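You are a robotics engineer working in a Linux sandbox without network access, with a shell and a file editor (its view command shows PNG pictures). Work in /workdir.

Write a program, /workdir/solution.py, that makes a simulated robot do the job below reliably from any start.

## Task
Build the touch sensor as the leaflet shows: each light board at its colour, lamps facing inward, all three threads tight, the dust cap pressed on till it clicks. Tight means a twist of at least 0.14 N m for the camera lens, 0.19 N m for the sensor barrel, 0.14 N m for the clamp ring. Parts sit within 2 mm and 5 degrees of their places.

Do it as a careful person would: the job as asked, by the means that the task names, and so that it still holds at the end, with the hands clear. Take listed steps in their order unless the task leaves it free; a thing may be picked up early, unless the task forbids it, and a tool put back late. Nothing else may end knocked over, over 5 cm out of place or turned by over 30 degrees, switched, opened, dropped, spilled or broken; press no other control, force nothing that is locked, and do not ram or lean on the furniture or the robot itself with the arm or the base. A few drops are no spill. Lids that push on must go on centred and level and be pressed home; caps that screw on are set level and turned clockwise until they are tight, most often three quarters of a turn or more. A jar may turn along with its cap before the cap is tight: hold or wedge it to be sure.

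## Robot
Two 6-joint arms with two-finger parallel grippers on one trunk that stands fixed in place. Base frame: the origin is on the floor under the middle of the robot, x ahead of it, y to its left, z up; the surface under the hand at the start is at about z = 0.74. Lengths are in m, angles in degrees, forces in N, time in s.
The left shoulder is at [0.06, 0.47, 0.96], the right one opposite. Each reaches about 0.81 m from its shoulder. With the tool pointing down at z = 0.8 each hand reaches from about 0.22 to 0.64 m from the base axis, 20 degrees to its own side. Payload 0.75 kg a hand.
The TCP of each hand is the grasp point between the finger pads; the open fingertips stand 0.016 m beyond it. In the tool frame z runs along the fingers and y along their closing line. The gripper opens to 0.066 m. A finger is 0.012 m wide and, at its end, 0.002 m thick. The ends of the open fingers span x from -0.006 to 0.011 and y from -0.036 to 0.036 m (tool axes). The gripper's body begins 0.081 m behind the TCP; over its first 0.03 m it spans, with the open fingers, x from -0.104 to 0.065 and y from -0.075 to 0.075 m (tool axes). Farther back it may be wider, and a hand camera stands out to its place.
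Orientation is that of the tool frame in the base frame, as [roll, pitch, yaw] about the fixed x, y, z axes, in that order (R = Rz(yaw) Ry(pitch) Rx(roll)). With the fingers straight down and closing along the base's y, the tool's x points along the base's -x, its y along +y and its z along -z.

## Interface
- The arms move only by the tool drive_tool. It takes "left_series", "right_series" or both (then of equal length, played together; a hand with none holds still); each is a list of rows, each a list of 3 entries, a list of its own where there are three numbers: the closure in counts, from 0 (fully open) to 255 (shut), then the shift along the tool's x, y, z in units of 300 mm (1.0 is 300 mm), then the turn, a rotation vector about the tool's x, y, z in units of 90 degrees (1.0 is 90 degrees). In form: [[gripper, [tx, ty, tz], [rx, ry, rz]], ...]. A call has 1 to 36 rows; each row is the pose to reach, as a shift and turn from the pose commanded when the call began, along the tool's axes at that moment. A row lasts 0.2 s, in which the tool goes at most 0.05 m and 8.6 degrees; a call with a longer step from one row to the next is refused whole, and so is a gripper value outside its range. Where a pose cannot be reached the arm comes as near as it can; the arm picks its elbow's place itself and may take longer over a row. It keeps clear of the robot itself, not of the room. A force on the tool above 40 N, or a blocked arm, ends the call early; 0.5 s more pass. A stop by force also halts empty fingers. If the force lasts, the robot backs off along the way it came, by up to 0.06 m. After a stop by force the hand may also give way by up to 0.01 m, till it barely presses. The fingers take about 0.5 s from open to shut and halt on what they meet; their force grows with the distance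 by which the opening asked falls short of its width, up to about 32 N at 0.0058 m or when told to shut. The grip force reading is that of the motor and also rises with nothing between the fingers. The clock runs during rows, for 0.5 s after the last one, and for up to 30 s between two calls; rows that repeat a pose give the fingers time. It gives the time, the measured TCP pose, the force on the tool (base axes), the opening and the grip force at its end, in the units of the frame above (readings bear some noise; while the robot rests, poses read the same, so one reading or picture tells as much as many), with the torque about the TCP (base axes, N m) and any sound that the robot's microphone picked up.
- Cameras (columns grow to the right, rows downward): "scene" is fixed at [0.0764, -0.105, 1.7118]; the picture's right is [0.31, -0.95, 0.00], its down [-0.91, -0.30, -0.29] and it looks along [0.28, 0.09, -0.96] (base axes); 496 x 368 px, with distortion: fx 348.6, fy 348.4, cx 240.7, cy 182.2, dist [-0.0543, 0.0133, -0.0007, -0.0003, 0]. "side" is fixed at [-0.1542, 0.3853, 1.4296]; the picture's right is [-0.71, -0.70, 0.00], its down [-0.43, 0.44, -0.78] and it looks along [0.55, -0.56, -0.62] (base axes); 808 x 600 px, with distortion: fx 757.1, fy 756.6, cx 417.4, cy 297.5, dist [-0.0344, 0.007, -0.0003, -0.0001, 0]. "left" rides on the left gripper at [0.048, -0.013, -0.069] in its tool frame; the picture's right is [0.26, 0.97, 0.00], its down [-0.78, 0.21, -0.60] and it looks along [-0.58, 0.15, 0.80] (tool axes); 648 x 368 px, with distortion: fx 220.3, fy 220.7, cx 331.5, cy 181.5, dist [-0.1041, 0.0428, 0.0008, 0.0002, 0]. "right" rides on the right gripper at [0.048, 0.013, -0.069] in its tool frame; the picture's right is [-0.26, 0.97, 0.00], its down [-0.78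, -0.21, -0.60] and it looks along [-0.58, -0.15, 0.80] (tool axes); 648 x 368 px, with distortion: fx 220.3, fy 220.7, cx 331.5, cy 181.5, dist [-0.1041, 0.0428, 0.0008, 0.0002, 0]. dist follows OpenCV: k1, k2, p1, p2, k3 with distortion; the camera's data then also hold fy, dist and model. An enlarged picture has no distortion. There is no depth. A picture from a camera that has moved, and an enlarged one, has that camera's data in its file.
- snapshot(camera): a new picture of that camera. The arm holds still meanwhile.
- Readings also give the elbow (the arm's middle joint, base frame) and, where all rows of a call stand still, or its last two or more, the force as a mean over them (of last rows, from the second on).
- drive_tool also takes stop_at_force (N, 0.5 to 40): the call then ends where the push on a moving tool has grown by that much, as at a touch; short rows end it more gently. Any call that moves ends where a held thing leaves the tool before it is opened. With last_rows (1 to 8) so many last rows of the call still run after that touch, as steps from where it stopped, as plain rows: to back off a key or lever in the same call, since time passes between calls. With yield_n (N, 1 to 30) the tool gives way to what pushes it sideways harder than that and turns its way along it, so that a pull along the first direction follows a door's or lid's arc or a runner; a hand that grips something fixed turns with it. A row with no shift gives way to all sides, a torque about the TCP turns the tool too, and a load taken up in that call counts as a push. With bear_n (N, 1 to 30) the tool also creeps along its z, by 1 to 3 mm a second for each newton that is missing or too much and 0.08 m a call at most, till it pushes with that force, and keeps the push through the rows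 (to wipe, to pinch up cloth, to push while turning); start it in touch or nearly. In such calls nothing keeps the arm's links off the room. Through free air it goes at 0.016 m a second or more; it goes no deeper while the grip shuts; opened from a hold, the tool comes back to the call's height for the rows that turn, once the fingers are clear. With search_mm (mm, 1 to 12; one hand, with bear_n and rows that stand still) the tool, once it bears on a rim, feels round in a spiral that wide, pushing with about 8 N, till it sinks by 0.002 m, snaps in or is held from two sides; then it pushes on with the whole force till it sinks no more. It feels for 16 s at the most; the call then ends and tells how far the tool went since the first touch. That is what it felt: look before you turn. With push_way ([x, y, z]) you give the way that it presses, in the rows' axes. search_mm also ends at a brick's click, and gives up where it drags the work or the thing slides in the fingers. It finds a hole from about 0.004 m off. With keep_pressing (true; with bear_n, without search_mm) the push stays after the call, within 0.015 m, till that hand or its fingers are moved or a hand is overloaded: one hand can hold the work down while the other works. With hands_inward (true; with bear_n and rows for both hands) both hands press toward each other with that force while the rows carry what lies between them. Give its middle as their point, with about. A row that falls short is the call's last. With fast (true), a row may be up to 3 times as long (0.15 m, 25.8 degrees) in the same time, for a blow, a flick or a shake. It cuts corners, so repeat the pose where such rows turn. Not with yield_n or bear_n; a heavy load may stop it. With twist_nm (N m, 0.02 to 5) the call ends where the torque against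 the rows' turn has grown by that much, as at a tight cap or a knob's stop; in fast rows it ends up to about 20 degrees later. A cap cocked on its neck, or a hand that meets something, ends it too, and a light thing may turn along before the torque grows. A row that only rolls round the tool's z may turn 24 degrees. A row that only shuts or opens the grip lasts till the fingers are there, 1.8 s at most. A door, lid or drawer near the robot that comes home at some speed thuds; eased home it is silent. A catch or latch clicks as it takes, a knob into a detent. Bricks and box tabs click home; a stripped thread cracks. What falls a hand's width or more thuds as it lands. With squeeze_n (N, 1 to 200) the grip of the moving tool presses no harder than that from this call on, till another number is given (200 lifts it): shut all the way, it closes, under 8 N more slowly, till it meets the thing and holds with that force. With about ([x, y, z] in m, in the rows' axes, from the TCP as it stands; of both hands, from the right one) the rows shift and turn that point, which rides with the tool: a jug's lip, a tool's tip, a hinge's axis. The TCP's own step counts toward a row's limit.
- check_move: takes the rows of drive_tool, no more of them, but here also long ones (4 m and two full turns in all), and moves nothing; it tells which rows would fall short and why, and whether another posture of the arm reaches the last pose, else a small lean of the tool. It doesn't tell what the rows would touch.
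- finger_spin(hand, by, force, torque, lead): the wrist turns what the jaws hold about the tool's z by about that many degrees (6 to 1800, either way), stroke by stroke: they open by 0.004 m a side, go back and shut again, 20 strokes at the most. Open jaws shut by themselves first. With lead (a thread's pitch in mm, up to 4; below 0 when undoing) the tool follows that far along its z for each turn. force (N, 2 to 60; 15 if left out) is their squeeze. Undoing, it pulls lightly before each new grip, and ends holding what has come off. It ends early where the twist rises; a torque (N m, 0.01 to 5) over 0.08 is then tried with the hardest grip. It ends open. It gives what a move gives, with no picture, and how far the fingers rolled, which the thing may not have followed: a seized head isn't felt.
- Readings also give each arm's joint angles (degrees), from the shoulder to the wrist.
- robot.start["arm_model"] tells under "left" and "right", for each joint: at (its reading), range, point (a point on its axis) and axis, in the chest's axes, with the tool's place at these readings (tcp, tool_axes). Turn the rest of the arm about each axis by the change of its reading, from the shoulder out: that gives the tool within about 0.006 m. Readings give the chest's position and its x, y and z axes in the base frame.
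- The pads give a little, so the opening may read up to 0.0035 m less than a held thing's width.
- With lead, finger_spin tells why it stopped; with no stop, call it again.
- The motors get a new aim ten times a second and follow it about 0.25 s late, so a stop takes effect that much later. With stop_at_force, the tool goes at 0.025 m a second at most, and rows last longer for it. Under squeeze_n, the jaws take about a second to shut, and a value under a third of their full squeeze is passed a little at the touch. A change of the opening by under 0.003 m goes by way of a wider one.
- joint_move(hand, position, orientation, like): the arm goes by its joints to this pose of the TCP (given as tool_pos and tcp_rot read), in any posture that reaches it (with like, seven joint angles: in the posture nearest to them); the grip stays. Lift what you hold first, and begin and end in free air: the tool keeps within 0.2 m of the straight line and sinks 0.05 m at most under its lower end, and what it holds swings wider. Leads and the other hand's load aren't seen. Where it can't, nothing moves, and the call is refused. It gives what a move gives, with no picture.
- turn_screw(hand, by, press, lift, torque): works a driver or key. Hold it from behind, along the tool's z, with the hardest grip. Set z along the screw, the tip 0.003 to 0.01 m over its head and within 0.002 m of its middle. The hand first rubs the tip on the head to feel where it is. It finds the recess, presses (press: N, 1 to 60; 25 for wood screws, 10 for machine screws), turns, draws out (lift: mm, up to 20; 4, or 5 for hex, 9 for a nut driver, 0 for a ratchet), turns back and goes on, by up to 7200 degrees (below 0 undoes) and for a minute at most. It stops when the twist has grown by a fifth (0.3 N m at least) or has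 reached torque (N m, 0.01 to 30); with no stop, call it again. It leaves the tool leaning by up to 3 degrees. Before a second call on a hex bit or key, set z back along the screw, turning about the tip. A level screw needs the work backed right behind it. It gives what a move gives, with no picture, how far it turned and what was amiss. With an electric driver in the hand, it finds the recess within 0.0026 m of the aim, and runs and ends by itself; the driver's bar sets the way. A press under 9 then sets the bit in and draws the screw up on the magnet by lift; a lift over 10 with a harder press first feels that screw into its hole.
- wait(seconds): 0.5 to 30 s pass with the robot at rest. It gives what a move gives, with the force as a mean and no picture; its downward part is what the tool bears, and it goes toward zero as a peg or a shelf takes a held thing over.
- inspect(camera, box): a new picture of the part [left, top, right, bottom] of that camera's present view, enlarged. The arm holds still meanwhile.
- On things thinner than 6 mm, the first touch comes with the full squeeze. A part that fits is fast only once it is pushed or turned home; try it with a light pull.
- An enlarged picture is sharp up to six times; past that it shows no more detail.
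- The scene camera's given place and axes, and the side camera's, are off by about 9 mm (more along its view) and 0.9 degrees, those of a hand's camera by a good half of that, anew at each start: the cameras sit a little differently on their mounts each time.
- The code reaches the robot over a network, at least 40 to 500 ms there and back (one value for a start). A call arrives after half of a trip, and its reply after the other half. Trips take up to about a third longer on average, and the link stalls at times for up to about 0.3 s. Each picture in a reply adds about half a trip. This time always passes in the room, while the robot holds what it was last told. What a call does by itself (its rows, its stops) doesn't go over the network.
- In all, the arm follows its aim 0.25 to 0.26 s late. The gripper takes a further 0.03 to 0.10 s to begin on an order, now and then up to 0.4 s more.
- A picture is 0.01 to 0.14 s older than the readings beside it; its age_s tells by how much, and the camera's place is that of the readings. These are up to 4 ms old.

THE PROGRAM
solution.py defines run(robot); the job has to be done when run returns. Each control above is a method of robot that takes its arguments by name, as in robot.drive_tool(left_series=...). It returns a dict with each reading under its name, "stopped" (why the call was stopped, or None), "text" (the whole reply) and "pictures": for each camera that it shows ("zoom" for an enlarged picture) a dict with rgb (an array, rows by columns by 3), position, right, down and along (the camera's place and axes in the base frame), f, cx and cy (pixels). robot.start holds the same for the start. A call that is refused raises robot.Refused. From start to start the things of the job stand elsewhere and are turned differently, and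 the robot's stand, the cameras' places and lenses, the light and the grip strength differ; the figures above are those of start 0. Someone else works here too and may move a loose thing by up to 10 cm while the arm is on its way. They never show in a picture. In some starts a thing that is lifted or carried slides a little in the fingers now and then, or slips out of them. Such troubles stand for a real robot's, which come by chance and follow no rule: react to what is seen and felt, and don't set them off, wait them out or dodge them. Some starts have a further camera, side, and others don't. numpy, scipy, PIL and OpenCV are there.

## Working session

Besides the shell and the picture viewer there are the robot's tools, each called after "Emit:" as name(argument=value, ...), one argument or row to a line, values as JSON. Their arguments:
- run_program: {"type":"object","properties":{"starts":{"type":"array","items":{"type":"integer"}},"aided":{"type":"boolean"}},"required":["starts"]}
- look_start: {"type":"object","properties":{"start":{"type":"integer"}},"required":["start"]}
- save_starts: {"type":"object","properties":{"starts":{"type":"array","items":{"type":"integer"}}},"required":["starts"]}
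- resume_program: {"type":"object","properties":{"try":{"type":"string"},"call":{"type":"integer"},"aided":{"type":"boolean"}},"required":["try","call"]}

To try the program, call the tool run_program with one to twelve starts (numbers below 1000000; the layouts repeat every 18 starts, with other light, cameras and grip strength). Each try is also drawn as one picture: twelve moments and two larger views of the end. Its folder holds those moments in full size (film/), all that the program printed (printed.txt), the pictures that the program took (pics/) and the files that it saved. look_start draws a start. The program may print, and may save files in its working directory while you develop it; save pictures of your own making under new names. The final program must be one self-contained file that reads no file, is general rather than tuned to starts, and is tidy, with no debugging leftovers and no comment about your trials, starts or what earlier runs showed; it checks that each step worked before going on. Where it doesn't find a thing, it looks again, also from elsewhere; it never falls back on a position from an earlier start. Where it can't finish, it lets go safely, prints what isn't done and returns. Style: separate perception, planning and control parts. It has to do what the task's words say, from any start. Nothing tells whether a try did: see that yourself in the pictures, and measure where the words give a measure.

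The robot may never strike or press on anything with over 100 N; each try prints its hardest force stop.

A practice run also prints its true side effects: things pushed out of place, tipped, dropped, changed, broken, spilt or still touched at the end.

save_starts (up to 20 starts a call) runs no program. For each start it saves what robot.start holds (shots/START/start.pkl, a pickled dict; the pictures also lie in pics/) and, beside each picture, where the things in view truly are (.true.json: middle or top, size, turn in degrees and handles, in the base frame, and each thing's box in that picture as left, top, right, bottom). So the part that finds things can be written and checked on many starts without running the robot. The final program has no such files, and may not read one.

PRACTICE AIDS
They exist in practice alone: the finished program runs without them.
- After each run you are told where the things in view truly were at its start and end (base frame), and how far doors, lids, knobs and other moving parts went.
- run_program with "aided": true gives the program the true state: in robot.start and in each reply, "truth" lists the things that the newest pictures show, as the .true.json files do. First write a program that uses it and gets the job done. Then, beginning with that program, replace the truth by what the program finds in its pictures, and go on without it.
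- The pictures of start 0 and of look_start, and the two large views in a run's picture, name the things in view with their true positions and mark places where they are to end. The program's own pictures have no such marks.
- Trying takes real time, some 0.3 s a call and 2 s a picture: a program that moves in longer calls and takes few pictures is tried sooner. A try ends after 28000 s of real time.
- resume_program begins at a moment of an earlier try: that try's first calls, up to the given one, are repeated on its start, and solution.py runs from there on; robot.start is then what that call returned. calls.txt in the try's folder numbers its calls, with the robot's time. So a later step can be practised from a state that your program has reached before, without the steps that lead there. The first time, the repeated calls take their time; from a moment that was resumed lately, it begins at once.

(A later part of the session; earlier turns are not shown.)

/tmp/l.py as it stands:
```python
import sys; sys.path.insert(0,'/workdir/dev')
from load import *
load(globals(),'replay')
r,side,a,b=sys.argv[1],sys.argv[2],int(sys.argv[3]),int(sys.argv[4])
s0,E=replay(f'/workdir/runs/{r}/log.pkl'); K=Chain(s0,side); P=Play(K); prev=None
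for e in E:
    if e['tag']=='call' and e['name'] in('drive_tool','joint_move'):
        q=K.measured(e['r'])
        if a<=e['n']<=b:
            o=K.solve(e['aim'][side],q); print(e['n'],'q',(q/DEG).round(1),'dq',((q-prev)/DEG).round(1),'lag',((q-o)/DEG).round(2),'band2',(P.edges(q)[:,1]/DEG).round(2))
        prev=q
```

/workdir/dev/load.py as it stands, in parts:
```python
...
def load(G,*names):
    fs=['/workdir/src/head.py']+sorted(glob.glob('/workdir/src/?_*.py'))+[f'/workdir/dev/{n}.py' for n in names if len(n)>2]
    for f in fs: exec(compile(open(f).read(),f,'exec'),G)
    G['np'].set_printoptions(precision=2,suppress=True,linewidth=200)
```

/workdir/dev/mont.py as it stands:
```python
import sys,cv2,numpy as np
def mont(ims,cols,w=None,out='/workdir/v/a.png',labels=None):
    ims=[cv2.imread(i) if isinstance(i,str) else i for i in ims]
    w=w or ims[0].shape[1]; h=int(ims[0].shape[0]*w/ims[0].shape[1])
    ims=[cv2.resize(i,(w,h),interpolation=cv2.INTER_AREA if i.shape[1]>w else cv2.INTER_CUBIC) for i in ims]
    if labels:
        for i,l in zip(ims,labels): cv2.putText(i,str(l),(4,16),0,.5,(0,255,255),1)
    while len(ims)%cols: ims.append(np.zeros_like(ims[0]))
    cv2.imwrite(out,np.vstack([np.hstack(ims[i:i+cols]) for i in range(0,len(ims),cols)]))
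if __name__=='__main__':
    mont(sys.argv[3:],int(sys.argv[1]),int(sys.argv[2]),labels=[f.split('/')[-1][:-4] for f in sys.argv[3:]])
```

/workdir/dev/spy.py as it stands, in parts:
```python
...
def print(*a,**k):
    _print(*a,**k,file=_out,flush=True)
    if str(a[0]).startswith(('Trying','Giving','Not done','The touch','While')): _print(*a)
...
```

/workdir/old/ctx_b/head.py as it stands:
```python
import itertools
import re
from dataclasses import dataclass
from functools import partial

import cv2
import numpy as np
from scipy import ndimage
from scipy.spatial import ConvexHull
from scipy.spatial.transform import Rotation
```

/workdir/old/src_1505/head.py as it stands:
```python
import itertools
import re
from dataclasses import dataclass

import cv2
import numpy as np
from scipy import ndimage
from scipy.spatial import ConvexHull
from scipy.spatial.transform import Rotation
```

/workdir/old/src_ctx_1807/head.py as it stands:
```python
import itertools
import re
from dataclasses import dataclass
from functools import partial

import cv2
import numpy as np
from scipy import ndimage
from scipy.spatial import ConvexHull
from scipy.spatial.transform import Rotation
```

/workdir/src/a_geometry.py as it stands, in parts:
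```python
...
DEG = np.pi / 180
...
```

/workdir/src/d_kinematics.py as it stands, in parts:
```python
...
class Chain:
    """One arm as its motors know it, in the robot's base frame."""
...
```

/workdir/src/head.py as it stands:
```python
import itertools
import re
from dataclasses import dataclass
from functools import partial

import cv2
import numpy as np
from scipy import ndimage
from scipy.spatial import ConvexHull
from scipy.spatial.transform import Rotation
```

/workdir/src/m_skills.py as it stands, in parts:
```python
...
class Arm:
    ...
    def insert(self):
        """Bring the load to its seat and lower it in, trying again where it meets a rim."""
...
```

```bash
cd /workdir && awk '/KEEP place the blue/,/KEEP check the light/' runs/050_start40/out.txt | grep -vE "travel|see#.* base" | cut -c1-150 | head -70; for s in 43 48; do echo "== $s"; awk '/KEEP place the clear/,/KEEP place the gel/' runs/050_start$s/out.txt | grep -vE "travel|see#.* base" | head -9 | cut -c1-150; done
```

```text
KEEP place the blue light board call 265
PLACE blue light board l-30 c12.7 az-90 lo25 ah5 dr4 t 530
   see#267 blue light board 0.77 86 [ 0.8 -1.8  0.7][ 0.1 -0.3 -0.2]
   see#268 blue light board 0.75 86 [-0.   0.   0.1][-0.1  0.1  0.1]
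  at grip [ 0.3  0.1 -0.1][ 0.   0.2 -0. ]
  gripped 1.9 20.3
   STOPPED stopped in row 6 (left hand): the held thing left the tool; the commanded pose is now the measured one
Trying again: the blue light board is not in the fingers.
  slot red 0.92
  slot blue 0.76
  slot green 0.83
  found dust cap 2.73 [ -74.2 -202.     0. ]
  found gel dome 2.51 [  35.6 -207.3    0. ]
  found clamp ring 2.38 [-24.9 -89.5   0. ]
  found sensor barrel 2.04 [-176.6  165.9    0. ]
  found clear window 1.96 [-150.2 -224.     0. ]
PLACE blue light board l-30 c13.8 az-90 lo25 ah5 dr4 t 570
   see#293 blue light board 0.76 86 [ 1.  -1.6  0.1][-0.1 -0.4 -0. ]
   see#294 blue light board 0.76 86 [-0.1  0.   0.1][0.  0.2 0.1]
  at grip [ 0.1 -0.5 -0.4][-0.1 -0.4  0.2]
  gripped 1.9 20.0
   see#303 blue light board held 0.77 51 [ 0.2  0.4 -0.2][-1.3  0.6  0.3]
   sunk#304 to 43.6 [-1.2 -1.2 42.1][0.2 0.2 0.2]
   sunk#305 to 30.2 [ 0.6  1.  30.3][0.3 0.1 0.1]
   lined up#309 [-0.1  0.8  1.4][-0.   0.1 -0.1]
   inside#312 [-0.6  0.4 -0.5][ 0.2 -0.1 -0.1]
   see#313 blue light board held 0.73 44 [-0.2 -0.  -0.2][ 0.1 -0.7 -0.1]
   entered#313 [-0.4  0.3 -0.4][0.6 0.4 0.1]
   straighten [-0.2 -0.8  3.6][-0.6  1.9  0.1]
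   see#319 blue light board 0.75 94 [-0.8  0.3  2.1][-0.2  0.4  0.1]
  INSPECT blue light board [ 0.2 -0.9  2.1][-0.2 -0.4  0.1] TRUTH [539. -14.] z [18. 47.] yaw 150.0 tilt 0
   see#322 blue light board 0.58 111 [-0.3 -0.1 -0.1][-0.4 -0.1 -0.1]
  INSPECT blue light board [ 0.2 -0.2 -0.1][ 0.3 -0.3 -0.1] TRUTH [539. -14.] z [18. 47.] yaw 150.0 tilt 0
   see#325 blue light board 0.00 0 [0. 0. 0.][0. 0. 0.]
   see#328 blue light board 0.71 109 [-0.2 -0.1 -0. ][-0.1 -0.3  0.2]
  INSPECT blue light board [ 0.2 -0.1 -0. ][0.3 0.  0.2] TRUTH [539. -14.] z [18. 47.] yaw 150.0 tilt 0
KEEP check the diffuser ring beside the blue light board call 328
   see#330 diffuser ring 0.77 124 [-0.1  0.4  0.4][ 0.1 -0.   0. ]
  INSPECT diffuser ring [0.1 0.4 0.4][ 0.1 -0.1  0. ] TRUTH [548.   1.] z [36. 48.] yaw -117.0 tilt 0
KEEP place the red light board call 330
PLACE red light board l55 c8.7 az0 lo25 ah4 dr4 t 653
   see#332 red light board 0.86 83 [ 0.2 -1.6 -0.4][ 0.2 -0.8  0.3]
   see#333 red light board 0.83 83 [ 0. -0. -0.][0.  0.1 0.2]
  at grip [-0.6  0.9  0.1][0.2 0.2 0.2]
  gripped 15.0 18.7
   see#344 red light board held 0.76 102 [-0.5 -0.1  0.9][ 0.2 -1.8 -0.6]
Trying again: the red light board has swung too far in the fingers.
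   see#347 red light board held 0.80 102 [ 0.  -0.  -0.1][-0.  -0.3 -0.1]
   put back [-0.6  0.9 -0.2][ 0.1 -0.2 -0. ]
PLACE red light board l55 c9.7 az0 lo25 ah4 dr4 t 711
   see#360 red light board 0.86 83 [ 0.9  0.1 -0.8][ 0.2 -0.4  0.5]
   see#361 red light board 0.79 83 [-0.  -0.2  0.5][-0.1  0.5  0. ]
  at grip [-0.4  0.4  0.7][ 0.   0.1 -0.1]
  gripped 15.2 18.9
   see#372 red light board held 0.74 100 [-0.7 -1.4  0.3][ 1.5 -1.7 -3.1]
Trying again: the red light board has swung too far in the fingers.
   see#375 red light board held 0.75 100 [ 0.  0. -0.][ 0.  -0.1  0. ]
   see#382 red light board held 0.73 101 [ 1.3  0.8 -2. ][-0.7  5.5  1.5]
   put back [-0.3  0.2  0.2][ 0.3 -0.3 -0.3]
PLACE red light board l55 c10.7 az0 lo25 ah4 dr4 t 770
   see#393 red light board 0.85 83 [ 0.4  0.1 -0.1][-0.2 -0.1 -0. ]
   see#394 red light board 0.80 83 [-0.1  0.1 -0. ][-0.1  0.  -0.1]
  at grip [ 0.5 -0.7  0.4][0.  0.1 0.1]
  gripped 15.0 18.2
   see#403 red light board held 0.79 104 [-0.8  0.9  0.6][-0.8 -1.6  1.4]
   sunk#404 to 43.6 [ 2.7  0.2 41. ][-0.2  0.  -0.1]
   sunk#405 to 30.2 [ 0.3 -1.8 31.2][-0.4 -0.  -0.2]
   lined up#409 [0.1 1.1 0.8][0.2 0.1 0. ]
   inside#411 [0.2 0.8 0.3][0.2 0.1 0.1]
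   see#412 red light board held 0.84 33 [0.  0.  0.1][ 0.   1.2 -0. ]
== 43
KEEP place the clear window call 464
PLACE clear window l20 c0.4 t 889
   see#468 clear window 0.83 152 [ 0.1 -0.   0.3][ 0.  -0.1 -0. ]
   see#469 clear window 0.84 152 [0.  0.1 0.1][ 0.  -0.1 -0. ]
  at grip [-0.1 -0.   0.7][ 0.1  0.1 -0.3]
  gripped 44.6 19.3
   see#480 clear window held 0.72 144 [-0.1  0.2 -0.1][-0.4 -0.2  0.1]
   sunk#481 to 62.7 [ 1.   0.3 62.9][-0.1  0.   0.4]
   lined up#482 [-0.1  0.1  3.7][ 0.  -0.   0.1]
== 48
KEEP place the clear window call 478
PLACE clear window r20 c0.4 t 926
   see#482 clear window 0.88 152 [-1.3  5.4  0.1][ 0.  -0.1  0. ]
   see#483 clear window 0.90 152 [-0.  -0.1  0.1][ 0.  -0.1  0. ]
  at grip [ 0.5 -0.3 -0.1][-0.3 -0.2  0.1]
  gripped 44.2 17.8
   see#499 clear window held 0.65 141 [ 0.2  0.  -0.2][-0.1  0.   0. ]
   sunk#500 to 62.7 [ 0.1 -1.2 62.1][-0.3  0.1 -0.1]
   lined up#501 [ 0.1 -0.7  3.4][-0.2  0.   0.1]
```

```bash
cd /workdir && grep -h "PROOF" runs/050_*/out.txt | awk '{print $2,$3,$4}' | sort | uniq -c; grep -h PROOF runs/050_*/out.txt | awk '{printf "%s %s %.2f; ", $3,$4,$8-$6}'; echo; grep -h -A12 "PHANTOMS" runs/050_*/out.txt | grep -E "found|slot" | grep -v "slot" | head; grep -h -E "^   push" runs/050_*/out.txt | cut -c1-140
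```

```text
     12 camera lens True
     12 clamp ring True
     12 sensor barrel True
lens True 0.27; barrel True 0.38; ring True 0.27; lens True 0.24; barrel True 0.30; ring True 0.32; lens True 0.19; barrel True 0.50; ring True 0.30; lens True 0.29; barrel True 0.57; ring True 0.43; lens True 0.24; barrel True 0.57; ring True 0.33; lens True 0.22; barrel True 0.26; ring True 0.45; lens True 0.24; barrel True 0.26; ring True 0.35; lens True 0.22; barrel True 0.32; ring True 0.27; lens True 0.27; barrel True 0.28; ring True 0.44; lens True 0.21; barrel True 0.31; ring True 0.41; lens True 0.20; barrel True 0.42; ring True 0.34; lens True 0.20; barrel True 0.37; ring True 0.40; 
  found camera module 1.64 [-206.   118.3    0. ]
  found camera module 1.66 [-206.  -110.6    0. ]
  found camera module 1.64 [-205.2 -221.8    0. ]
   push 10 [-2.  -0.4 -2.1][-0.2  0.3  0. ] [-0.1 -0.1 20.5] ['heard: snap']
   push 10 [-1.3 -0.7 -2. ][-0.2  0.3 -0.3] [12.9 12.4 24.5] ['heard: snap', 'stops so far: 1, the hardest at 40 N']
   push 10 [-0.5 -1.7 -1.8][-0.4  0.1  0.1] [-2.1 -2.5 21.4] ['heard: snap']
   push 10 [ 0.5 -0.  -2.4][ 0.2 -0.1  0.2] [19.  18.6 21.8] ['heard: snap']
   push 10 [-0.2  0.7 -0.6][-0.1  0.1  0.2] [ 12.9 -11.5  23.9] ['heard: snap']
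   push 10 [-1.4  0.6 -1.9][0.1 0.  0.2] [ 4.3  7.2 20.5] ['heard: snap']
   push 10 [-0.3  1.6 -2. ][ 0.4  0.2 -0.3] [ 9.3 -8.  21.7] ['heard: snap']
   push 10 [-2.   1.7 -1.9][0.2 0.3 0. ] [ 0.4 -0.1 20.2] ['heard: snap']
   push 10 [-0.7  1.4 -1.9][0.4 0.  0.1] [ 2.4 -1.7 22.4] ['heard: snap']
   push 10 [-1.4  0.3 -2.2][ 0.2  0.1 -0.4] [ 5.6 -6.3 20.4] ['heard: snap']
   push 10 [ 0.5  1.  -1.1][0.2 0.2 0.1] [ 12.9 -13.   24.9] ['heard: snap']
   push 10 [ 0.4  1.6 -1.9][ 0.3  0.1 -0.3] [ 1.4 -2.8 21.2] ['heard: snap']
```

```bash
cd /workdir && for s in 43 48; do echo "== $s"; awk '/KEEP place the clear/,/KEEP place the gel/' runs/050_start$s/out.txt | grep -vE "see#.* base" | sed -n '8,40p' | cut -c1-150 | awk '{print} /put back/{exit}'; done; echo == 46;  awk '/KEEP place the red/,/Trying/' runs/050_start46/out.txt | grep -vE "see#.* base" | cut -c1-150; grep -h "PLACE.*board" runs/050_*/out.txt | cut -c7-60 | sort | paste - - 
```

```text
== 43
  gripped 44.6 19.3
  travel#477 left [-0.8  2.2 -0.6][ 0.3  0.  -0. ] [49.6 45.  63.9  2.6 50.8  1.4]
   see#480 clear window held 0.72 144 [-0.1  0.2 -0.1][-0.4 -0.2  0.1]
   sunk#481 to 62.7 [ 1.   0.3 62.9][-0.1  0.   0.4]
   lined up#482 [-0.1  0.1  3.7][ 0.  -0.   0.1]
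   inside#485 [-0.5  0.4  0.5][ 0.2  0.2 -0.4]
   see#488 clear window held 0.68 122 [ 0.7 -0.2 -0.3][ 0.2  5.5 -0.1]
   entered#488 [-0.5  0.1  0. ][ 4.3  3.9 -0.5]
   see#490 clear window held 0.71 143 [-0.7  0.2  0.2][-0.2 -5.7  0.1]
   sunk#491 to 62.7 [-1.7  0.2 61.9][-0.1  0.3  0.4]
   lined up#493 [0.3 0.2 1.6][ 0.  -0.1 -0.3]
   inside#497 [-0.3  0.4  0.1][-0.1  0.1 -0.1]
   see#498 clear window held 0.74 118 [-0.9  0.1  0.3][-0.2 -6.   0.1]
   entered#498 [-0.   0.2  0.9][-4.5 -3.9 -0.1]
   see#500 clear window held 0.77 144 [-0.1  0.   0.1][ 0.  -0.5 -0. ]
   sunk#501 to 62.7 [-0.7 -0.5 61. ][-0.1 -0.2  0. ]
   lined up#502 [-0.1  0.1  1.7][ 0.2 -0.1 -0.3]
   inside#505 [ 0.6 -0.7  1.3][ 0.1 -0.1 -0.3]
   see#508 clear window held 0.78 129 [-1.6  0.  -0.2][ -0.4 -12.    0. ]
   entered#508 [ 0.8 -1.   1.4][-9.1 -8.2 -0.4]
   see#510 clear window held 0.70 144 [-0.2 -0.  -0.1][ 0.  -0.9  0. ]
Trying again: the clear window has swung too far in the fingers.
  travel#511 left [ 1.1  0.8 -0.8][ 0.1 -0.   0.3] [38.6 63.1 37.3  3.5 78.7 18.1]
   see#513 clear window held 0.72 145 [-0.   0.   0.1][ 0. -0.  0.]
   put back [-1.   1.2  0.4][ 0.3  0.1 -0.1]
== 48
  gripped 44.2 17.8
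  travel#496 right [-0.4  0.1  1.1][-0.1 -0.2  0. ] [50.2 45.4 63.5  1.5 50.6  2.1]
   see#499 clear window held 0.65 141 [ 0.2  0.  -0.2][-0.1  0.   0. ]
   sunk#500 to 62.7 [ 0.1 -1.2 62.1][-0.3  0.1 -0.1]
   lined up#501 [ 0.1 -0.7  3.4][-0.2  0.   0.1]
   inside#504 [0.3 0.6 0.9][ 0.2 -0.3  0.2]
   see#506 clear window held 0.71 115 [-1.   0.1  0.1][-0.5 -6.   0.1]
   entered#506 [0.2 0.4 0.6][ 5.2 -3.8  0.1]
   see#508 clear window held 0.73 142 [ 0.1 -0.  -0.1][-0.   0.2  0. ]
   sunk#509 to 62.7 [ 0.1  0.8 63.3][ 0.3 -0.  -0.1]
   lined up#510 [-0.1 -0.7  3.1][-0.2  0.   0.2]
   see#515 clear window held 0.76 142 [-0.2  0.  -0.1][-0.1 -1.9  0. ]
   sunk#516 to 62.7 [-1.3 -1.4 61.6][0.1 0.1 0.2]
   lined up#518 [0.4 0.4 3.9][ 0.1  0.  -0.3]
   inside#521 [ 0.9  1.  -0.6][ 0.5 -0.2 -0.2]
   see#522 clear window held 0.74 133 [-1.2 -0.  -0.3][ 0.  -9.2  0. ]
   entered#522 [1.  1.3 0.9][ 7.6 -6.  -1.1]
   see#524 clear window held 0.78 143 [-0.  0. -0.][0.  0.1 0. ]
Trying again: the clear window has swung too far in the fingers.
  travel#526 right [2.4 1.2 2.3][ 0.1 -0.3  0.2] [ 39.7  33.1  96.3   0.8  52.4 151.6]
   see#528 clear window held 0.82 143 [0.  0.  0.1][-0.1  0.1  0. ]
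   put back [-0.3 -0.7 -0. ][-0.2 -0.1 -0. ]
== 46
KEEP place the red light board call 288
PLACE red light board l40 c4.0 az0 lo24 ah5 dr4 t 561
  travel#290 left [ 0.3 -1.   0.9][-0.2 -0.1 -0.3] [ 50.4  30.7 107.3 -64.7  33.2 104.5]
   see#291 red light board 0.83 85 [-1.1  0.7 -0.1][ 0.4 -0.4  0.6]
   see#292 red light board 0.82 86 [-0.   0.1  0.1][ 0.1 -0.2  0.2]
  at grip [-0.2  1.   0.1][-0.1  0.4  0. ]
  gripped 15.0 19.2
  travel#299 left [ 0.1  1.1 -0.6][0.2 0.2 0.2] [ 46.6  54.5  50.6 -32.5  53.3  61.3]
   see#302 red light board held 0.82 100 [-1.5 -1.3  1.1][ 2.1 -5.3 -1.3]
Trying again: the red light board has swung too far in the fingers.
blue light board l-20 c5.2 az-90 lo25 ah4 dr4 t 473	blue light board l-25 c5.5 az-90 lo25 ah4 dr4 t 490
blue light board l-25 c5.5 az-90 lo25 ah4 dr4 t 560	blue light board l-30 c12.7 az-90 lo25 ah5 dr4 t 530
blue light board l-30 c13.8 az-90 lo25 ah5 dr4 t 570	blue light board l0 c0.1 az0 lo22 ah4 dr0 t 458
blue light board l10 c1.7 az0 lo22 ah5 dr2 t 468	blue light board l10 c2.7 az0 lo22 ah5 dr2 t 460
blue light board l25 c3.9 az90 lo25 ah-2 dr4 t 489	blue light board l25 c4.3 az90 lo25 ah-2 dr4 t 455
blue light board l30 c4.5 az90 lo25 ah-2 dr4 t 466	blue light board r20 c3.5 az90 lo25 ah-2 dr4 t 443
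blue light board r40 c6.2 az90 lo25 ah-2 dr3 t 469	green light board l0 c0.2 az0 lo22 ah5 dr0 t 571
green light board l15 c0.1 az-180 lo20 ah-2 dr0 t 591	green light board l15 c0.2 az-180 lo20 ah-2 dr0 t 545
green light board l15 c0.2 az-180 lo20 ah-2 dr0 t 596	green light board l20 c0.3 az-180 lo20 ah-2 dr0 t 617
green light board l25 c0.4 az-180 lo20 ah-2 dr0 t 763	green light board l25 c0.5 az-180 lo20 ah-2 dr0 t 666
green light board l25 c0.6 az-180 lo20 ah-2 dr0 t 568	green light board l30 c1.9 az-180 lo20 ah-2 dr0 t 690
green light board l30 c2.1 az-180 lo20 ah-2 dr0 t 620	green light board l30 c2.5 az-180 lo20 ah-2 dr0 t 825
green light board l35 c1.8 az-180 lo20 ah0 dr0 t 568	green light board l5 c0.0 az-180 lo22 ah-2 dr0 t 614
green light board r5 c0.1 az0 lo22 ah5 dr0 t 678	red light board l15 c1.0 az0 lo22 ah5 dr2 t 506
red light board l15 c1.5 az0 lo24 ah5 dr3 t 555	red light board l35 c2.6 az0 lo24 ah5 dr4 t 501
red light board l35 c2.7 az0 lo24 ah5 dr4 t 547	red light board l35 c2.8 az0 lo24 ah5 dr3 t 545
red light board l40 c3.9 az0 lo24 ah5 dr4 t 697	red light board l40 c4.0 az0 lo24 ah5 dr4 t 561
red light board l40 c4.9 az0 lo24 ah5 dr4 t 623	red light board l45 c4.5 az0 lo24 ah5 dr4 t 518
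red light board l5 c0.4 az0 lo22 ah5 dr2 t 519	red light board l55 c10.7 az0 lo25 ah4 dr4 t 770
red light board l55 c8.7 az0 lo25 ah4 dr4 t 653	red light board l55 c9.7 az0 lo25 ah4 dr4 t 711
red light board r30 c4.5 az0 lo25 ah5 dr3 t 586	red light board r35 c3.8 az0 lo25 ah5 dr4 t 539
red light board r5 c0.6 az0 lo22 ah5 dr2 t 505	
```

```bash
cd /workdir && awk '/KEEP place the red/,/KEEP place the green/' runs/050_start40/out.txt | grep -E "travel|PLACE" | cut -c1-150; python3 /tmp/l.py 050_start40 left 403 411 | cut -c1-60; awk '/KEEP place the red/,/KEEP place the green/' runs/050_start46/out.txt | grep -E "travel|PLACE|held" | cut -c1-150; sed -n 1,110p src/d_kinematics.py; cat dev/load.py | head -40
```

```text
PLACE red light board l55 c8.7 az0 lo25 ah4 dr4 t 653
  travel#331 left [ 0.4 -2.1  1.8][-0.3 -0.  -0. ] [ 61.1  39.1 101.1 -88.5  45.4 129.7]
  travel#341 left [ 0.6  1.9 -1.8][-0.1  0.2  0.2] [ 54.9  62.1  43.3 -57.7  52.7  81.5]
  travel#345 left [ 0.2 -1.8  1.1][-0.1  0.1  0.2] [ 61.3  38.7  99.8 -84.7  45.8 125.5]
PLACE red light board l55 c9.7 az0 lo25 ah4 dr4 t 711
  travel#359 left [ 0.7 -1.6  0.9][-0.3  0.   0.1] [ 61.6  39.8 100.6 -88.8  46.7 130.5]
  travel#369 left [ 0.4  2.4 -0.3][-0.1 -0.   0.3] [ 54.9  61.8  43.5 -57.4  52.9  80.9]
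  travel#373 left [-0.1 -1.4  1.4][-0.3 -0.2 -0.2] [ 61.6  39.4  98.7 -83.   47.4 121.3]
PLACE red light board l55 c10.7 az0 lo25 ah4 dr4 t 770
  travel#392 left [1.5 0.2 1.1][-0.2 -0.2  0.1] [ 61.5  40.  100.5 -89.   47.3 130.3]
  travel#400 left [-0.1  2.1 -2.6][0.3 0.1 0.3] [ 54.9  62.1  43.3 -57.9  52.5  81.4]
  travel#421 left [1.1 1.2 0.6][ 0.2 -0.3 -0.2] [ 43.2  50.1  54.1   0.6  72.5 -42.6]
404 q [ 54.3  64.1  43.5 -57.1  49.7  83.6] dq [-0.5  0.8  1
405 q [ 54.6  65.   43.7 -57.9  49.1  85.1] dq [ 0.3  0.9  0
406 q [ 54.7  65.   43.8 -57.9  49.7  84.8] dq [ 0.1  0.   0
407 q [ 54.7  64.9  44.2 -58.2  49.2  85.4] dq [ 0.  -0.1  0
408 q [ 54.6  65.   44.2 -58.3  49.2  85.3] dq [-0.1  0.1  0
409 q [ 54.6  65.3  43.9 -58.2  49.3  85.2] dq [-0.   0.3 -0
410 q [ 54.6  65.7  43.5 -58.2  49.3  85.2] dq [ 0.   0.4 -0
411 q [ 54.6  65.9  43.4 -58.3  49.3  85.4] dq [-0.   0.2 -0
PLACE red light board l40 c4.0 az0 lo24 ah5 dr4 t 561
  travel#290 left [ 0.3 -1.   0.9][-0.2 -0.1 -0.3] [ 50.4  30.7 107.3 -64.7  33.2 104.5]
  travel#299 left [ 0.1  1.1 -0.6][0.2 0.2 0.2] [ 46.6  54.5  50.6 -32.5  53.3  61.3]
   see#302 red light board held 0.82 100 [-1.5 -1.3  1.1][ 2.1 -5.3 -1.3]
  travel#303 left [-0.4 -1.1  1.6][-0.3 -0.3 -0.3] [ 49.9  31.  102.9 -50.6  37.   89.4]
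   see#305 red light board held 0.84 100 [ 0. -0.  0.][ 0.  0. -0.]
PLACE red light board l40 c4.9 az0 lo24 ah5 dr4 t 623
  travel#318 left [ 0.  -0.1 -0.1][ 0.  -0.   0.2] [ 51.   31.1 107.  -64.5  34.9 105.4]
  travel#327 left [-0.3  1.3  0.1][-0.  -0.2  0.1] [ 46.7  53.8  52.  -33.6  52.3  62.5]
   see#330 red light board held 0.77 102 [-0.6  0.1  0.8][-0.5 -1.4 -0. ]
   see#336 red light board held 0.91 32 [0.2 0.  0.1][0.1 1.2 0. ]
   see#338 red light board held 0.85 40 [0.1 0.1 0. ][ 0.   0.5 -0. ]
# ======================================================================
# Kinematics
# ======================================================================
JOINTS = [0, 1, 3, 4, 5, 6]
WRIST_LENGTH = 0.2


def read_pose(reading, side):
    axes = Rotation.from_euler("xyz", reading[side + "_tcp_rot"], degrees=True).as_matrix()
    return frame(reading[side + "_tool_pos"], axes)


class Chain:
    """One arm as its motors know it, in the robot's base frame."""

    def __init__(self, start, side):
        model, chest = start["arm_model"][side], np.array(start["chest position"])
        self.side = side
        self.rest = np.array(model["at"])[JOINTS] * DEG
        self.limits = np.array(model["range"])[JOINTS] * DEG
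        self.axes = np.array([unit(axis) for axis in np.array(model["axis"])[JOINTS]])
        self.points = np.array(model["point"])[JOINTS] + chest
        self.tool = frame(model["tcp"] + chest, Rotation.from_matrix(np.transpose(model["tool_axes"])).as_matrix())
        self.shoulder = self.points[1]
        self.links = [norm(self.points[2] - self.points[1]), norm(self.points[4] - self.points[2])]
        probes = self.bends(np.array([self.pose(self.rest + step) for step in np.r_[np.zeros((1, 6)), np.eye(6) * DEG]]))
        self.rest_bends, self.senses = probes[0], np.sign(wrapped(np.diag(probes[1:] - probes[0])))

    def motion(self, angles):
        """The tool's pose and how its shift and turn follow each joint."""
        turn, shift = np.eye(3), np.zeros(3)
        axes, points = np.empty((6, 3)), np.empty((6, 3))
        for i, change in enumerate(angles - self.rest):
            axes[i], points[i] = turn @ self.axes[i], turn @ self.points[i] + shift
            turn = turn @ rotation(self.axes[i] * change)
            shift = points[i] - turn @ self.points[i]
        pose = frame(shift, turn) @ self.tool
        return pose, np.r_[np.cross(axes, pose[:3, 3] - points).T, axes.T]

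    def pose(self, angles):
        return self.motion(angles)[0]

    def bends(self, tools):
        """Waist, shoulder, elbow and wrist angles for many poses, from the arm's triangle."""
        wrist = tools[:, :3, 3] - WRIST_LENGTH * tools[:, :3, 2] - self.shoulder
        upper, fore = self.links
        reach = np.linalg.norm(wrist, axis=1)
        waist = np.arctan2(wrist[:, 1], wrist[:, 0])
        raised = np.arccos(np.clip((upper ** 2 + reach ** 2 - fore ** 2) / (2 * upper * reach), -1, 1))
        dip = -np.arcsin(wrist[:, 2] / reach) - raised
        elbow = np.arccos(np.clip((reach ** 2 - upper ** 2 - fore ** 2) / (2 * upper * fore), -1, 1))
        forearm = Rotation.from_euler("ZY", np.c_[waist, dip + elbow]).as_matrix()
        local = forearm.transpose(0, 2, 1) @ tools[:, :3, :3]
        return np.c_[waist, dip, elbow, np.arctan2(local[:, 1, 2], -local[:, 2, 2]),
                     np.arccos(np.clip(local[:, 0, 2], -1, 1)), np.arctan2(local[:, 0, 1], -local[:, 0, 0])]

    def postures(self, tools):
        """Joint angles for many poses; the elbow is straight for those out of reach."""
        return wrapped(self.rest + self.senses * (self.bends(tools) - self.rest_bends))

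    def solve(self, pose, near):
        """Joint angles for the pose, found from nearby ones."""
        angles = np.array(near, float)
        for _ in range(30):
            here, jacobian = self.motion(angles)
            miss = difference(pose, here)
            if np.abs(miss).max() < 1e-6:
                break
            step = np.linalg.solve(jacobian.T @ jacobian + 1e-7 * np.eye(6), jacobian.T @ miss)
            angles += step * min(1.0, 0.4 / np.abs(step).max())
        return angles

    def measured(self, reading):
        """Joint angles from the rounded joint readings and the rounded pose together."""
        angles = np.array(reading[self.side + "_joint angles"])[JOINTS] * DEG
        here, jacobian = self.motion(angles)
        weight = 1 / np.r_[[0.06 * MM] * 3, [0.035 * DEG] * 3]
        system = np.r_[jacobian * weight[:, None], np.eye(6) / (0.035 * DEG)]
        miss = np.r_[difference(read_pose(reading, self.side), here) * weight, np.zeros(6)]
        return angles + np.linalg.lstsq(system, miss, rcond=None)[0]


FINGERTIPS = frame((3.4 * MM, 0, 16.3 * MM))
CAMERA_PLACES = {"left": np.array([47.8, -12.66, -69.5]) * MM, "right": np.array([47.8, 12.66, -69.5]) * MM}
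ERROR_SIZES = np.r_[np.array([0.7, 0.7, 0.7, 2, 2, 2]) * DEG,
                    np.array([20, 20, 8]) * MM, np.array([0.6, 0.6, 1.5]) * DEG,
                    np.array([5, 5, 5]) * MM, np.array([0.6, 0.6, 0.6]) * DEG]


class ArmModel:
    """Where an arm's hand and camera truly are, in the frame of the sensor's base.

    The hand's frame has the tool's axes and its origin between the fingertips. The errors are the
    joints' zero points, the arm's stand and the camera's mount; they are learnt from pictures.
    """

    def __init__(self, chain, start, robot_pose):
        self.chain = chain
        self.robot_pose = robot_pose
        tool, camera = chain.pose(chain.measured(start)), camera_pose(start["pictures"][chain.side])
        self.given_mount = frame(CAMERA_PLACES[chain.side], tool[:3, :3].T @ camera[:3, :3])
        self.camera_offsets = [difference(camera, tool @ self.given_mount)]
        self.errors = np.zeros(18)
        self.covariance = np.diag(ERROR_SIZES ** 2)
        self.sightings = []

    def stand(self, errors):
        return frame(errors[6:9], rotation(errors[9:12])) @ self.robot_pose

    def hand(self, angles, errors=None):
import glob,pickle,sys,time
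from mont import mont
def load(G,*names):
    fs=['/workdir/src/head.py']+sorted(glob.glob('/workdir/src/?_*.py'))+[f'/workdir/dev/{n}.py' for n in names if len(n)>2]
    for f in fs: exec(compile(open(f).read(),f,'exec'),G)
    G['np'].set_printoptions(precision=2,suppress=True,linewidth=200)
```

```bash
cd /workdir && cat > /tmp/s.py <<'E'
import sys; sys.path.insert(0,'/workdir/dev')
from load import *
load(globals())
L=pickle.load(open('/workdir/runs/050_start40/log.pkl','rb')); K=Chain(L[0]['r'],'left')
print((K.rest_bends-K.rest)/DEG, K.limits.T/DEG, K.links)
E
python3 /tmp/s.py; grep -h "PLACE" runs/050_*/out.txt | awk '{c=$0; sub(/.* c/,"",c); split(c,a," "); if (a[1]>3.5) print}' | grep -v board
```

```text
[-99.79 -78.78 -11.28  -0.21   0.03 -99.65] [[-175. -104.    2. -175. -105. -175.]
 [ 175.   70.  178.  175.  126.  175.]] [0.30584908043020165, 0.30001604957068545]
PLACE clear window r-25 c5.8 t 1015
PLACE camera module l50 c6.2 t 116
PLACE clamp ring r50 c5.4 t 984
PLACE dust cap l-20 c4.5 t 1331
```

```bash
cd /workdir && python3 - <<'E'
import pickle,glob,collections
for f in sorted(glob.glob('runs/050_*/log.pkl')):
    L=pickle.load(open(f,'rb')); out=[]
    for e in L:
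        if e['tag']=='call':
            for l in e['r'].get('text','').split('\n'):
                if 'heard' in l: out.append((e['n'],l[7:60]))
    print(f[5:16],out)
E
tail -5 runs/050_start40/printed.txt | cut -c1-300; sed -n 110,178p src/d_kinematics.py; sed -n 1,58p src/c_vision.py
```

```text
050_start36 [(754, 'snap')]
050_start37 [(685, 'snap')]
050_start39 [(716, 'snap')]
050_start40 [(916, 'snap')]
050_start42 [(784, 'snap')]
050_start43 [(744, 'snap')]
050_start44 [(857, 'snap')]
050_start45 [(737, 'snap')]
050_start46 [(792, 'snap')]
050_start47 [(675, 'snap')]
050_start48 [(788, 'snap')]
050_start50 [(747, 'snap')]
Trying again: the red light board has swung too far in the fingers.
Trying again: the red light board has swung too far in the fingers.
The touch sensor is built.
VERDICT all seated
real 2478 s, cpu 86 s, sim 1834 s, 942 calls
    def hand(self, angles, errors=None):
        errors = self.errors if errors is None else errors
        return self.stand(errors) @ self.chain.pose(angles + errors[:6]) @ FINGERTIPS

    def mount(self, errors=None):
        """The camera's pose in the hand's frame."""
        errors = self.errors if errors is None else errors
        return nudged(inverse(FINGERTIPS) @ self.given_mount, errors[12:])

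    def camera(self, angles, errors=None):
        return self.hand(angles, errors) @ self.mount(errors)

    @property
    def shoulder(self):
        return apply(self.stand(self.errors), self.chain.shoulder)

    @property
    def doubt(self):
        """About how far off the hand may be when it is over the base."""
        return self.expected(self.postures(frame(UP * 0.1, leaning(heading(-self.shoulder), 0.5))[None])[0],
                             Estimate(np.eye(4), np.zeros((6, 6)))).doubt

    def solve(self, pose, near):
        """The joint readings at which the hand has the pose."""
        tool = inverse(self.stand(self.errors)) @ pose @ inverse(FINGERTIPS)
        return self.chain.solve(tool, near + self.errors[:6]) - self.errors[:6]

    def postures(self, poses):
        tools = inverse(self.stand(self.errors)) @ poses @ inverse(FINGERTIPS)
        return self.chain.postures(tools) - self.errors[:6]

    def angles_at(self, view, read, just_read):
        """The joint angles at a picture, from the camera's given pose less its offset from the readings."""
        if just_read:
            self.camera_offsets.append(difference(view.pose, self.chain.pose(read) @ self.given_mount))
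        offset = np.median(self.camera_offsets[-9:], axis=0)
        return self.chain.solve(nudged(view.pose, -offset) @ inverse(self.given_mount), read)

    def in_camera(self, angles, errors):
        """The base's frame as the camera has it at these angles; without angles, the hand's frame."""
        return inverse(self.mount(errors) if angles is None else self.camera(angles, errors))

    def linearised(self, angles, pose):
        here = self.in_camera(angles, self.errors) @ pose
        columns = [difference(self.in_camera(angles, self.errors + step) @ pose, here) / 1e-5
                   for step in 1e-5 * np.eye(18)]
        return here, np.transpose(columns)

    def expected(self, angles, estimate):
        """An estimate as the camera would have it, with the model's own doubt added."""
        _, jacobian = self.linearised(angles, estimate.pose)
        seen = estimate.within(self.in_camera(angles, self.errors))
        return Estimate(seen.pose, seen.covariance + jacobian @ self.covariance @ jacobian.T)

    def learn(self, angles, fit):
        """Take in a fit of the base at these angles or, without angles, one of the fingers."""
        weight = np.linalg.inv(2 * fit.covariance + spread(0.12 * MM, 0.04 * DEG))
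        self.sightings.append((angles, fit.pose, weight))
        for _ in range(3 if len(self.sightings) < 8 else 1):
            information = np.diag(ERROR_SIZES ** -2)
            pull = -information @ self.errors
            for at, seen, weight in self.sightings:
                here, jacobian = self.linearised(at, np.eye(4))
                miss = difference(seen, here)
                trust = 1.0 if len(self.sightings) < 8 else 1 / (1 + miss @ weight @ miss / 40)
                information += trust * jacobian.T @ weight @ jacobian
                pull += trust * jacobian.T @ weight @ miss
            self.covariance = np.linalg.inv(information)
            self.errors = self.errors + self.covariance @ pull
# ======================================================================
# Perception: fitting shapes to pictures
# ======================================================================
class View:
    """A picture without distortion."""

    def __init__(self, picture):
        self.raw = picture["rgb"].astype(np.float32)
        self.rgb = cv2.GaussianBlur(self.raw, (0, 0), 0.7)
        self.focal = picture["f"]
        self.centre = np.array([picture["cx"], picture["cy"]])
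        self.size = np.array(self.rgb.shape[1::-1])
        self.pose = camera_pose(picture)
        detail = self.rgb - cv2.GaussianBlur(self.rgb, (0, 0), 2.0)
        self.grain = max(0.5, 1.5 * float(np.median(np.linalg.norm(detail, axis=2))))

    def pixels(self, points):
        return self.centre + self.focal * points[..., :2] / np.maximum(points[..., 2:], 1e-3)

    def holds(self, pixels, margin=2):
        return ((pixels > margin) & (pixels < self.size - 1 - margin)).all(axis=-1)

    def normals(self, points, directions):
        """Unit normals, in the picture, of edges through the points."""
        along = self.pixels(points + directions * 1e-5) - self.pixels(points)
        along /= np.linalg.norm(along, axis=-1, keepdims=True) + 1e-12
        return np.stack([along[..., 1], -along[..., 0]], axis=-1)

    def edge_field(self, blur):
        """Per pixel, the edge's doubled angle as a vector, of length near 1 on a clear edge."""
        smooth = cv2.GaussianBlur(self.rgb, (0, 0), 0.5 + blur / 2)
        dx, dy = (cv2.Sobel(smooth, cv2.CV_32F, *order, scale=1 / 8) for order in ((1, 0), (0, 1)))
        xx, yy, xy = (dx * dx).sum(axis=2), (dy * dy).sum(axis=2), (dx * dy).sum(axis=2)
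        floor = (1.5 + self.grain) ** 2 / (1 + blur / 2) ** 2
        return np.dstack([xx - yy, 2 * xy]) / (xx + yy + floor)[..., None]

    def edge_candidates(self, pixels, normals, reach, keep=4):
        """Offsets along the normals and strengths (0 to 1) of the clearest edges within reach."""
        offsets = np.arange(-reach - 1.5, reach + 1.51, 0.5)
        along = normals[:, ::-1] * [1, -1]
        across = pixels[:, None] + offsets[None, :, None] * normals[:, None]
        profile = sum(sample(self.rgb, across + k * along[:, None], cv2.INTER_CUBIC)
                      for k in (-2, 0, 2)) / 3
        slope = np.linalg.norm(profile[:, 2:] - profile[:, :-2], axis=2)
        before, here, after = slope[:, :-2], slope[:, 1:-1], slope[:, 2:]
        clear = np.where((here >= before) & (here > after), np.maximum(here - 1.2 * self.grain, 0), 0)
        where = offsets[2:-2] + 0.25 * (before - after) / np.minimum(before - 2 * here + after, -1e-6)
        best = np.argsort(-clear, axis=1)[:, :keep]
        clear = np.take_along_axis(clear, best, axis=1)
        where = np.where(clear > 0, np.take_along_axis(where, best, axis=1), 0)
        share = np.sqrt(clear / (clear[:, :1] + 1e-6))
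        return where, share * clear / (clear + 1.5 + self.grain)


def camera_pose(picture):
    axes = np.c_[picture["right"], picture["down"], picture["along"]]
    return frame(picture["position"], Rotation.from_matrix(axes).as_matrix())
```

```bash
cd /workdir && cat src/c_vision2.py
```

```text
# ======================================================================
# Perception: the whole table, from the scene camera
# ======================================================================
TABLE_HEIGHT = 0.74
NEAR_CORNER, FAR_CORNER = np.array([0.22, -0.46]), np.array([0.82, 0.5])


def table_tiles(robot, camera):
    """Enlarged pictures of a fixed camera that together show the table."""
    to_camera = inverse(camera_pose(robot.start["pictures"][camera]))
    spots = itertools.product((0.35, 0.62), (-0.34, -0.11, 0.12, 0.35), (TABLE_HEIGHT,))
    return [enlarged(robot, camera, apply(to_camera, spot), 0.19) for spot in spots]


def seen_from_above(tiles):
    """One picture, straight down at a millimetre a pixel, from views that share their place."""
    eye = tiles[0].pose[:3, 3]
    xs, ys = (np.arange(far, near, -MM) for near, far in zip(NEAR_CORNER, FAR_CORNER))
    ground = np.stack(np.meshgrid(xs, ys, [TABLE_HEIGHT], indexing="ij"), axis=-1)[:, :, 0]
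    total, weights = np.zeros(ground.shape), np.full(ground.shape[:2], 1e-6)
    for tile in tiles:
        pixels = tile.pixels(apply(inverse(tile.pose), ground))
        weight = np.clip(np.minimum(pixels, tile.size - 1 - pixels).min(axis=-1) - 2, 0, 60)
        total += weight[..., None] * sample(tile.raw, pixels, cv2.INTER_CUBIC)
        weights += weight
    cy, cx = (FAR_CORNER - eye[:2]) / MM
    return View({"rgb": total / weights[..., None], "position": eye, "right": (0, -1, 0), "down": (-1, 0, 0),
                 "along": -UP, "f": (eye[2] - TABLE_HEIGHT) / MM, "cx": cx, "cy": cy})


@dataclass
class Face:
    """The top of a thing: a rounded rectangle, perhaps with a hole (mm), and its tint with its leeway."""
    half: tuple
    radius: float
    hole: float
    height: float
    tint: tuple
    leeway: tuple

    def outside(self, yaw, pitch):
        """A square of pixels, with each one's distance in mm from the face's rim and from its middle."""
        steps = np.arange(0, norm(self.half) + self.radius + 16, pitch)
        steps = np.r_[steps[:0:-1], -steps] * MM
        points = np.stack(np.meshgrid(steps, steps, [0], indexing="ij"), axis=-1)[:, :, 0]
        rim = Block(yawed(yaw), np.array(self.half) * MM, self.radius * MM, 1.0).distance(points)
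        return rim / MM, np.linalg.norm(points, axis=-1) / MM


FACES = {
    BASE: Face((45, 48), 0, 31, 7.5, (0.43, 0.11, 0.11), (0.2, 0.08, 0.08)),
    RACK: Face((18, 65), 0, 0, 15.6, (-0.26, 0.35, -0.17), (0.25, 0.1, 0.12)),
    MODULE: Face((0, 0), 9, 0, 14, (-0.95, 0.12, 0.15), (0.4, 0.2, 0.2)),
    LENS: Face((0, 0), 7.5, 0, 9, (-1.1, 0.03, 0.25), (0.5, 0.25, 0.3)),
    DIFFUSER: Face((0, 0), 12.5, 9, 12, (0.42, 0.12, 0.07), (0.25, 0.08, 0.08)),
    BARREL: Face((0, 0), 27.5, 22, 39, (0.12, 0.09, 0.1), (0.4, 0.07, 0.07)),
    WINDOW: Face((0, 0), 20, 0, 12, (0.06, -0.015, 0.07), (0.3, 0.08, 0.03)),
    DOME: Face((0, 0), 19, 0, 9, (0.1, 0.4, 0.1), (0.25, 0.12, 0.1)),
    CLAMP: Face((0, 0), 28, 20, 18, (0.08, 0.27, -0.65), (0.4, 0.15, 0.3)),
    CAP: Face((0, 0), 20, 0, 17, (-0.02, 0.27, -0.9), (0.25, 0.15, 0.3)),
}
BOARD_TINTS = {"red": (0.8, 0.0), "green": (-0.4, -0.3), "blue": (-0.3, 0.6)}
RACK_SLOTS = [frame(np.array([0, y, 6.5]) * MM) for y in (-48, 0, 48)]


def tints_of(rgb, reference=1.0):
    """Brightness, redness and blueness as logarithms, measured against a colour."""
    red, green, blue = np.moveaxis(np.log(rgb / reference), -1, 0)
    return np.stack([(red + green + blue) / 3, red - green, blue - green], axis=-1)


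def tinge(tints, colour, plain=np.zeros(3)):
    """How far the clearer of some tints go from a plain one (0) toward that of a board (1)."""
    way = BOARD_TINTS[colour] - plain[1:]
    return np.percentile((tints - plain)[:, 1:] @ way / (way @ way), 75)


class Overview:
    """The table from above; poses are in the robot's frame and tints are measured against the table's colour."""

    PITCH = 2

    def __init__(self, tiles):
        self.view = seen_from_above(tiles)
        self.to_camera = inverse(self.view.pose)
        rgb = np.maximum(self.view.rgb, 0) + 4
        middle = rgb[170:520, 200:800].reshape(-1, 3)
        self.tints = tints_of(rgb, np.median(middle[middle.min(axis=1) > 20], axis=0))
        self.bare = self.likeness((-0.1, 0, 0), (0.35, 0.06, 0.05))
        self.edges = self.view.edge_field(2)[::self.PITCH, ::self.PITCH]

    def likeness(self, tint, leeway):
        coarse = cv2.GaussianBlur(self.tints, (0, 0), 0.8)[::self.PITCH, ::self.PITCH]
        return np.exp(-0.5 * (((coarse - tint) / leeway) ** 2).sum(axis=2))

    def under(self, row, column, height=0.0):
        """The point of the table beneath what a coarse pixel shows at that height."""
        eye, seen = self.view.pose[:3, 3], FAR_CORNER - np.array([row, column]) * self.PITCH * MM
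        return np.r_[seen + (eye[:2] - seen) * height / (eye[2] - TABLE_HEIGHT), TABLE_HEIGHT]

    def tint_at(self, points):
        return sample(self.tints, self.view.pixels(apply(self.to_camera, points))[None])[0]

    def patches(self, face, count):
        """The patches that best match a face and have bare table around them: score and position."""
        like, scores = self.likeness(face.tint, face.leeway), []
        for yaw in np.arange(0, 180, 10) * DEG if any(face.half) else (0,):
            rim, middle = face.outside(yaw, self.PITCH)
            on, around = (rim <= 0) & (middle >= face.hole), (rim > 5) & (rim < 14)
            within = middle < face.hole - 3 if 0 < face.hole < face.radius else np.zeros_like(on)
            kernel = on / on.sum() - around / around.sum() - 0.5 * within / max(within.sum(), 1)
            score = cv2.filter2D(like, -1, kernel) + 0.6 * cv2.filter2D(self.bare, -1, around / around.sum())
            down, across = np.gradient(rim / self.PITCH)
            border = np.abs(rim - 2) < 1.5
            for i, doubled in enumerate((across ** 2 - down ** 2, 2 * across * down)):
                score += 0.4 * cv2.filter2D(self.edges[..., i].copy(), -1, doubled * border / border.sum())
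            scores.append(score)
        scores = np.max(scores, axis=0)
        for _ in range(count):
            row, column = np.unravel_index(scores.argmax(), scores.shape)
            yield scores[row, column], self.under(row, column, face.height * MM)
            cv2.circle(scores, (int(column), int(row)), int((min(face.half) + face.radius + 8) / self.PITCH), -1, -1)

    def candidates(self, shape, sides):
        """Where a thing may stand: score (about 2 where it is sure) and pose, the best first."""
        turns = [UP * yaw for yaw in np.arange(0, 360 / sides, 6) * DEG] if sides else [np.zeros(3)]
        covariance = spread(np.array([4, 4, 1]) * MM, np.array([0.3, 0.3, 500]) * DEG)
        found = []
        for score, position in self.patches(FACES[shape], 4):
            guess = Estimate(frame(position), covariance).within(self.to_camera)
            fit = search(self.view, shape, guess.pose, guess.covariance, turns=turns, tries=3)[0]
            pose = self.view.pose @ fit.pose
            found.append((score + fit.support, yawed(heading(pose[:3, 0]), np.r_[pose[:2, 3], TABLE_HEIGHT])))
        return sorted(found, key=lambda candidate: -candidate[0])

    def base_facing(self, pose):
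        """The base's pose, turned so that the coloured marks lie at their slots."""
        def misfit(turned):
            marks = apply(turned, [(level(yaw) * 34.5 + UP * 8) * MM for yaw in SLOT_YAWS.values()])
            return norm(self.tint_at(marks)[:, 1:] - [BOARD_TINTS[colour] for colour in SLOT_YAWS])
        return min((pose @ yawed(quarter * 90 * DEG) for quarter in range(4)), key=misfit)

    def rack_facing(self, pose):
        """The rack's pose, turned so that its dark screws lie behind the boards."""
        screws = np.array([(11.9, -24, 16.7), (11.9, 24, 16.7)]) * MM
        return min((pose, pose @ yawed(np.pi)), key=lambda turned: self.tint_at(apply(turned, screws))[:, 1].sum())

    def boards(self, rack):
        """The poses of the boards that stand in the rack, by their colours."""
        wood = np.array(list(itertools.product((-12, -6, 0), (-27, -21, 21, 27), (15.6,)))) * MM
        board = np.array(list(itertools.product((-1.5, 0, 1.5), (-6, -2, 2, 6), (14, 19, 29)))) * MM
        plain, found = np.median(self.tint_at(apply(rack, wood)), axis=0), {}
        for slot in RACK_SLOTS:
            tints = self.tint_at(apply(rack @ slot, board))
            strength, colour = max((tinge(tints, colour, plain), colour) for colour in BOARD_TINTS)
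            print("  slot", colour, "%.2f" % strength)  #D
            if strength > 0.42:
                found[colour] = rack @ slot
        return found

    def clutter(self, known):
        """Heights, on the coarse pixels, of what else stands on the table: as high as it is wide."""
        free = cv2.morphologyEx((self.bare > 0.3).astype(np.uint8), cv2.MORPH_OPEN, np.ones((3, 3)))
        _, labels, sizes, _ = cv2.connectedComponentsWithStats(free)
        free = (labels == 1 + sizes[1:, cv2.CC_STAT_AREA].argmax()).astype(np.uint8)
        table = cv2.fillConvexPoly(np.zeros_like(free), cv2.convexHull(cv2.findNonZero(free)), 1)
        table_and_beyond = np.maximum.accumulate(table[::-1])[::-1]
        for thing in known:
            pixels = self.view.pixels(apply(self.to_camera, thing.corners(4 * MM))) / self.PITCH
            cv2.fillConvexPoly(free, cv2.convexHull(pixels.round().astype(np.int32)), 1)
        taken = (1 - free) * table_and_beyond
        depth = cv2.distanceTransform(taken, cv2.DIST_L2, cv2.DIST_MASK_PRECISE) * self.PITCH * MM
        size = cv2.dilate(depth, cv2.getStructuringElement(cv2.MORPH_ELLIPSE, (21, 21)))
        return np.minimum(4 * depth, 2 * size) * (size > 5 * MM)


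class Relief:
    """An obstacle made of heights over the coarse pixels of an overview."""

    CELL = 2 * Overview.PITCH * MM

    def __init__(self, heights, to_robot):
        self.to_robot = to_robot
        levels = np.arange(0, 0.36, self.CELL)
        free = levels >= np.minimum(heights[::2, ::2, None], 0.27)
        self.field = ndimage.distance_transform_edt(free, sampling=self.CELL).astype(np.float32)

    def distance(self, points):
        x, y, z = np.moveaxis(apply(self.to_robot, points), -1, 0)
        cells = np.array([FAR_CORNER[0] - x, FAR_CORNER[1] - y, z - TABLE_HEIGHT]) / self.CELL
        return ndimage.map_coordinates(self.field, cells.reshape(3, -1), order=1, mode="nearest").reshape(np.shape(x))
```

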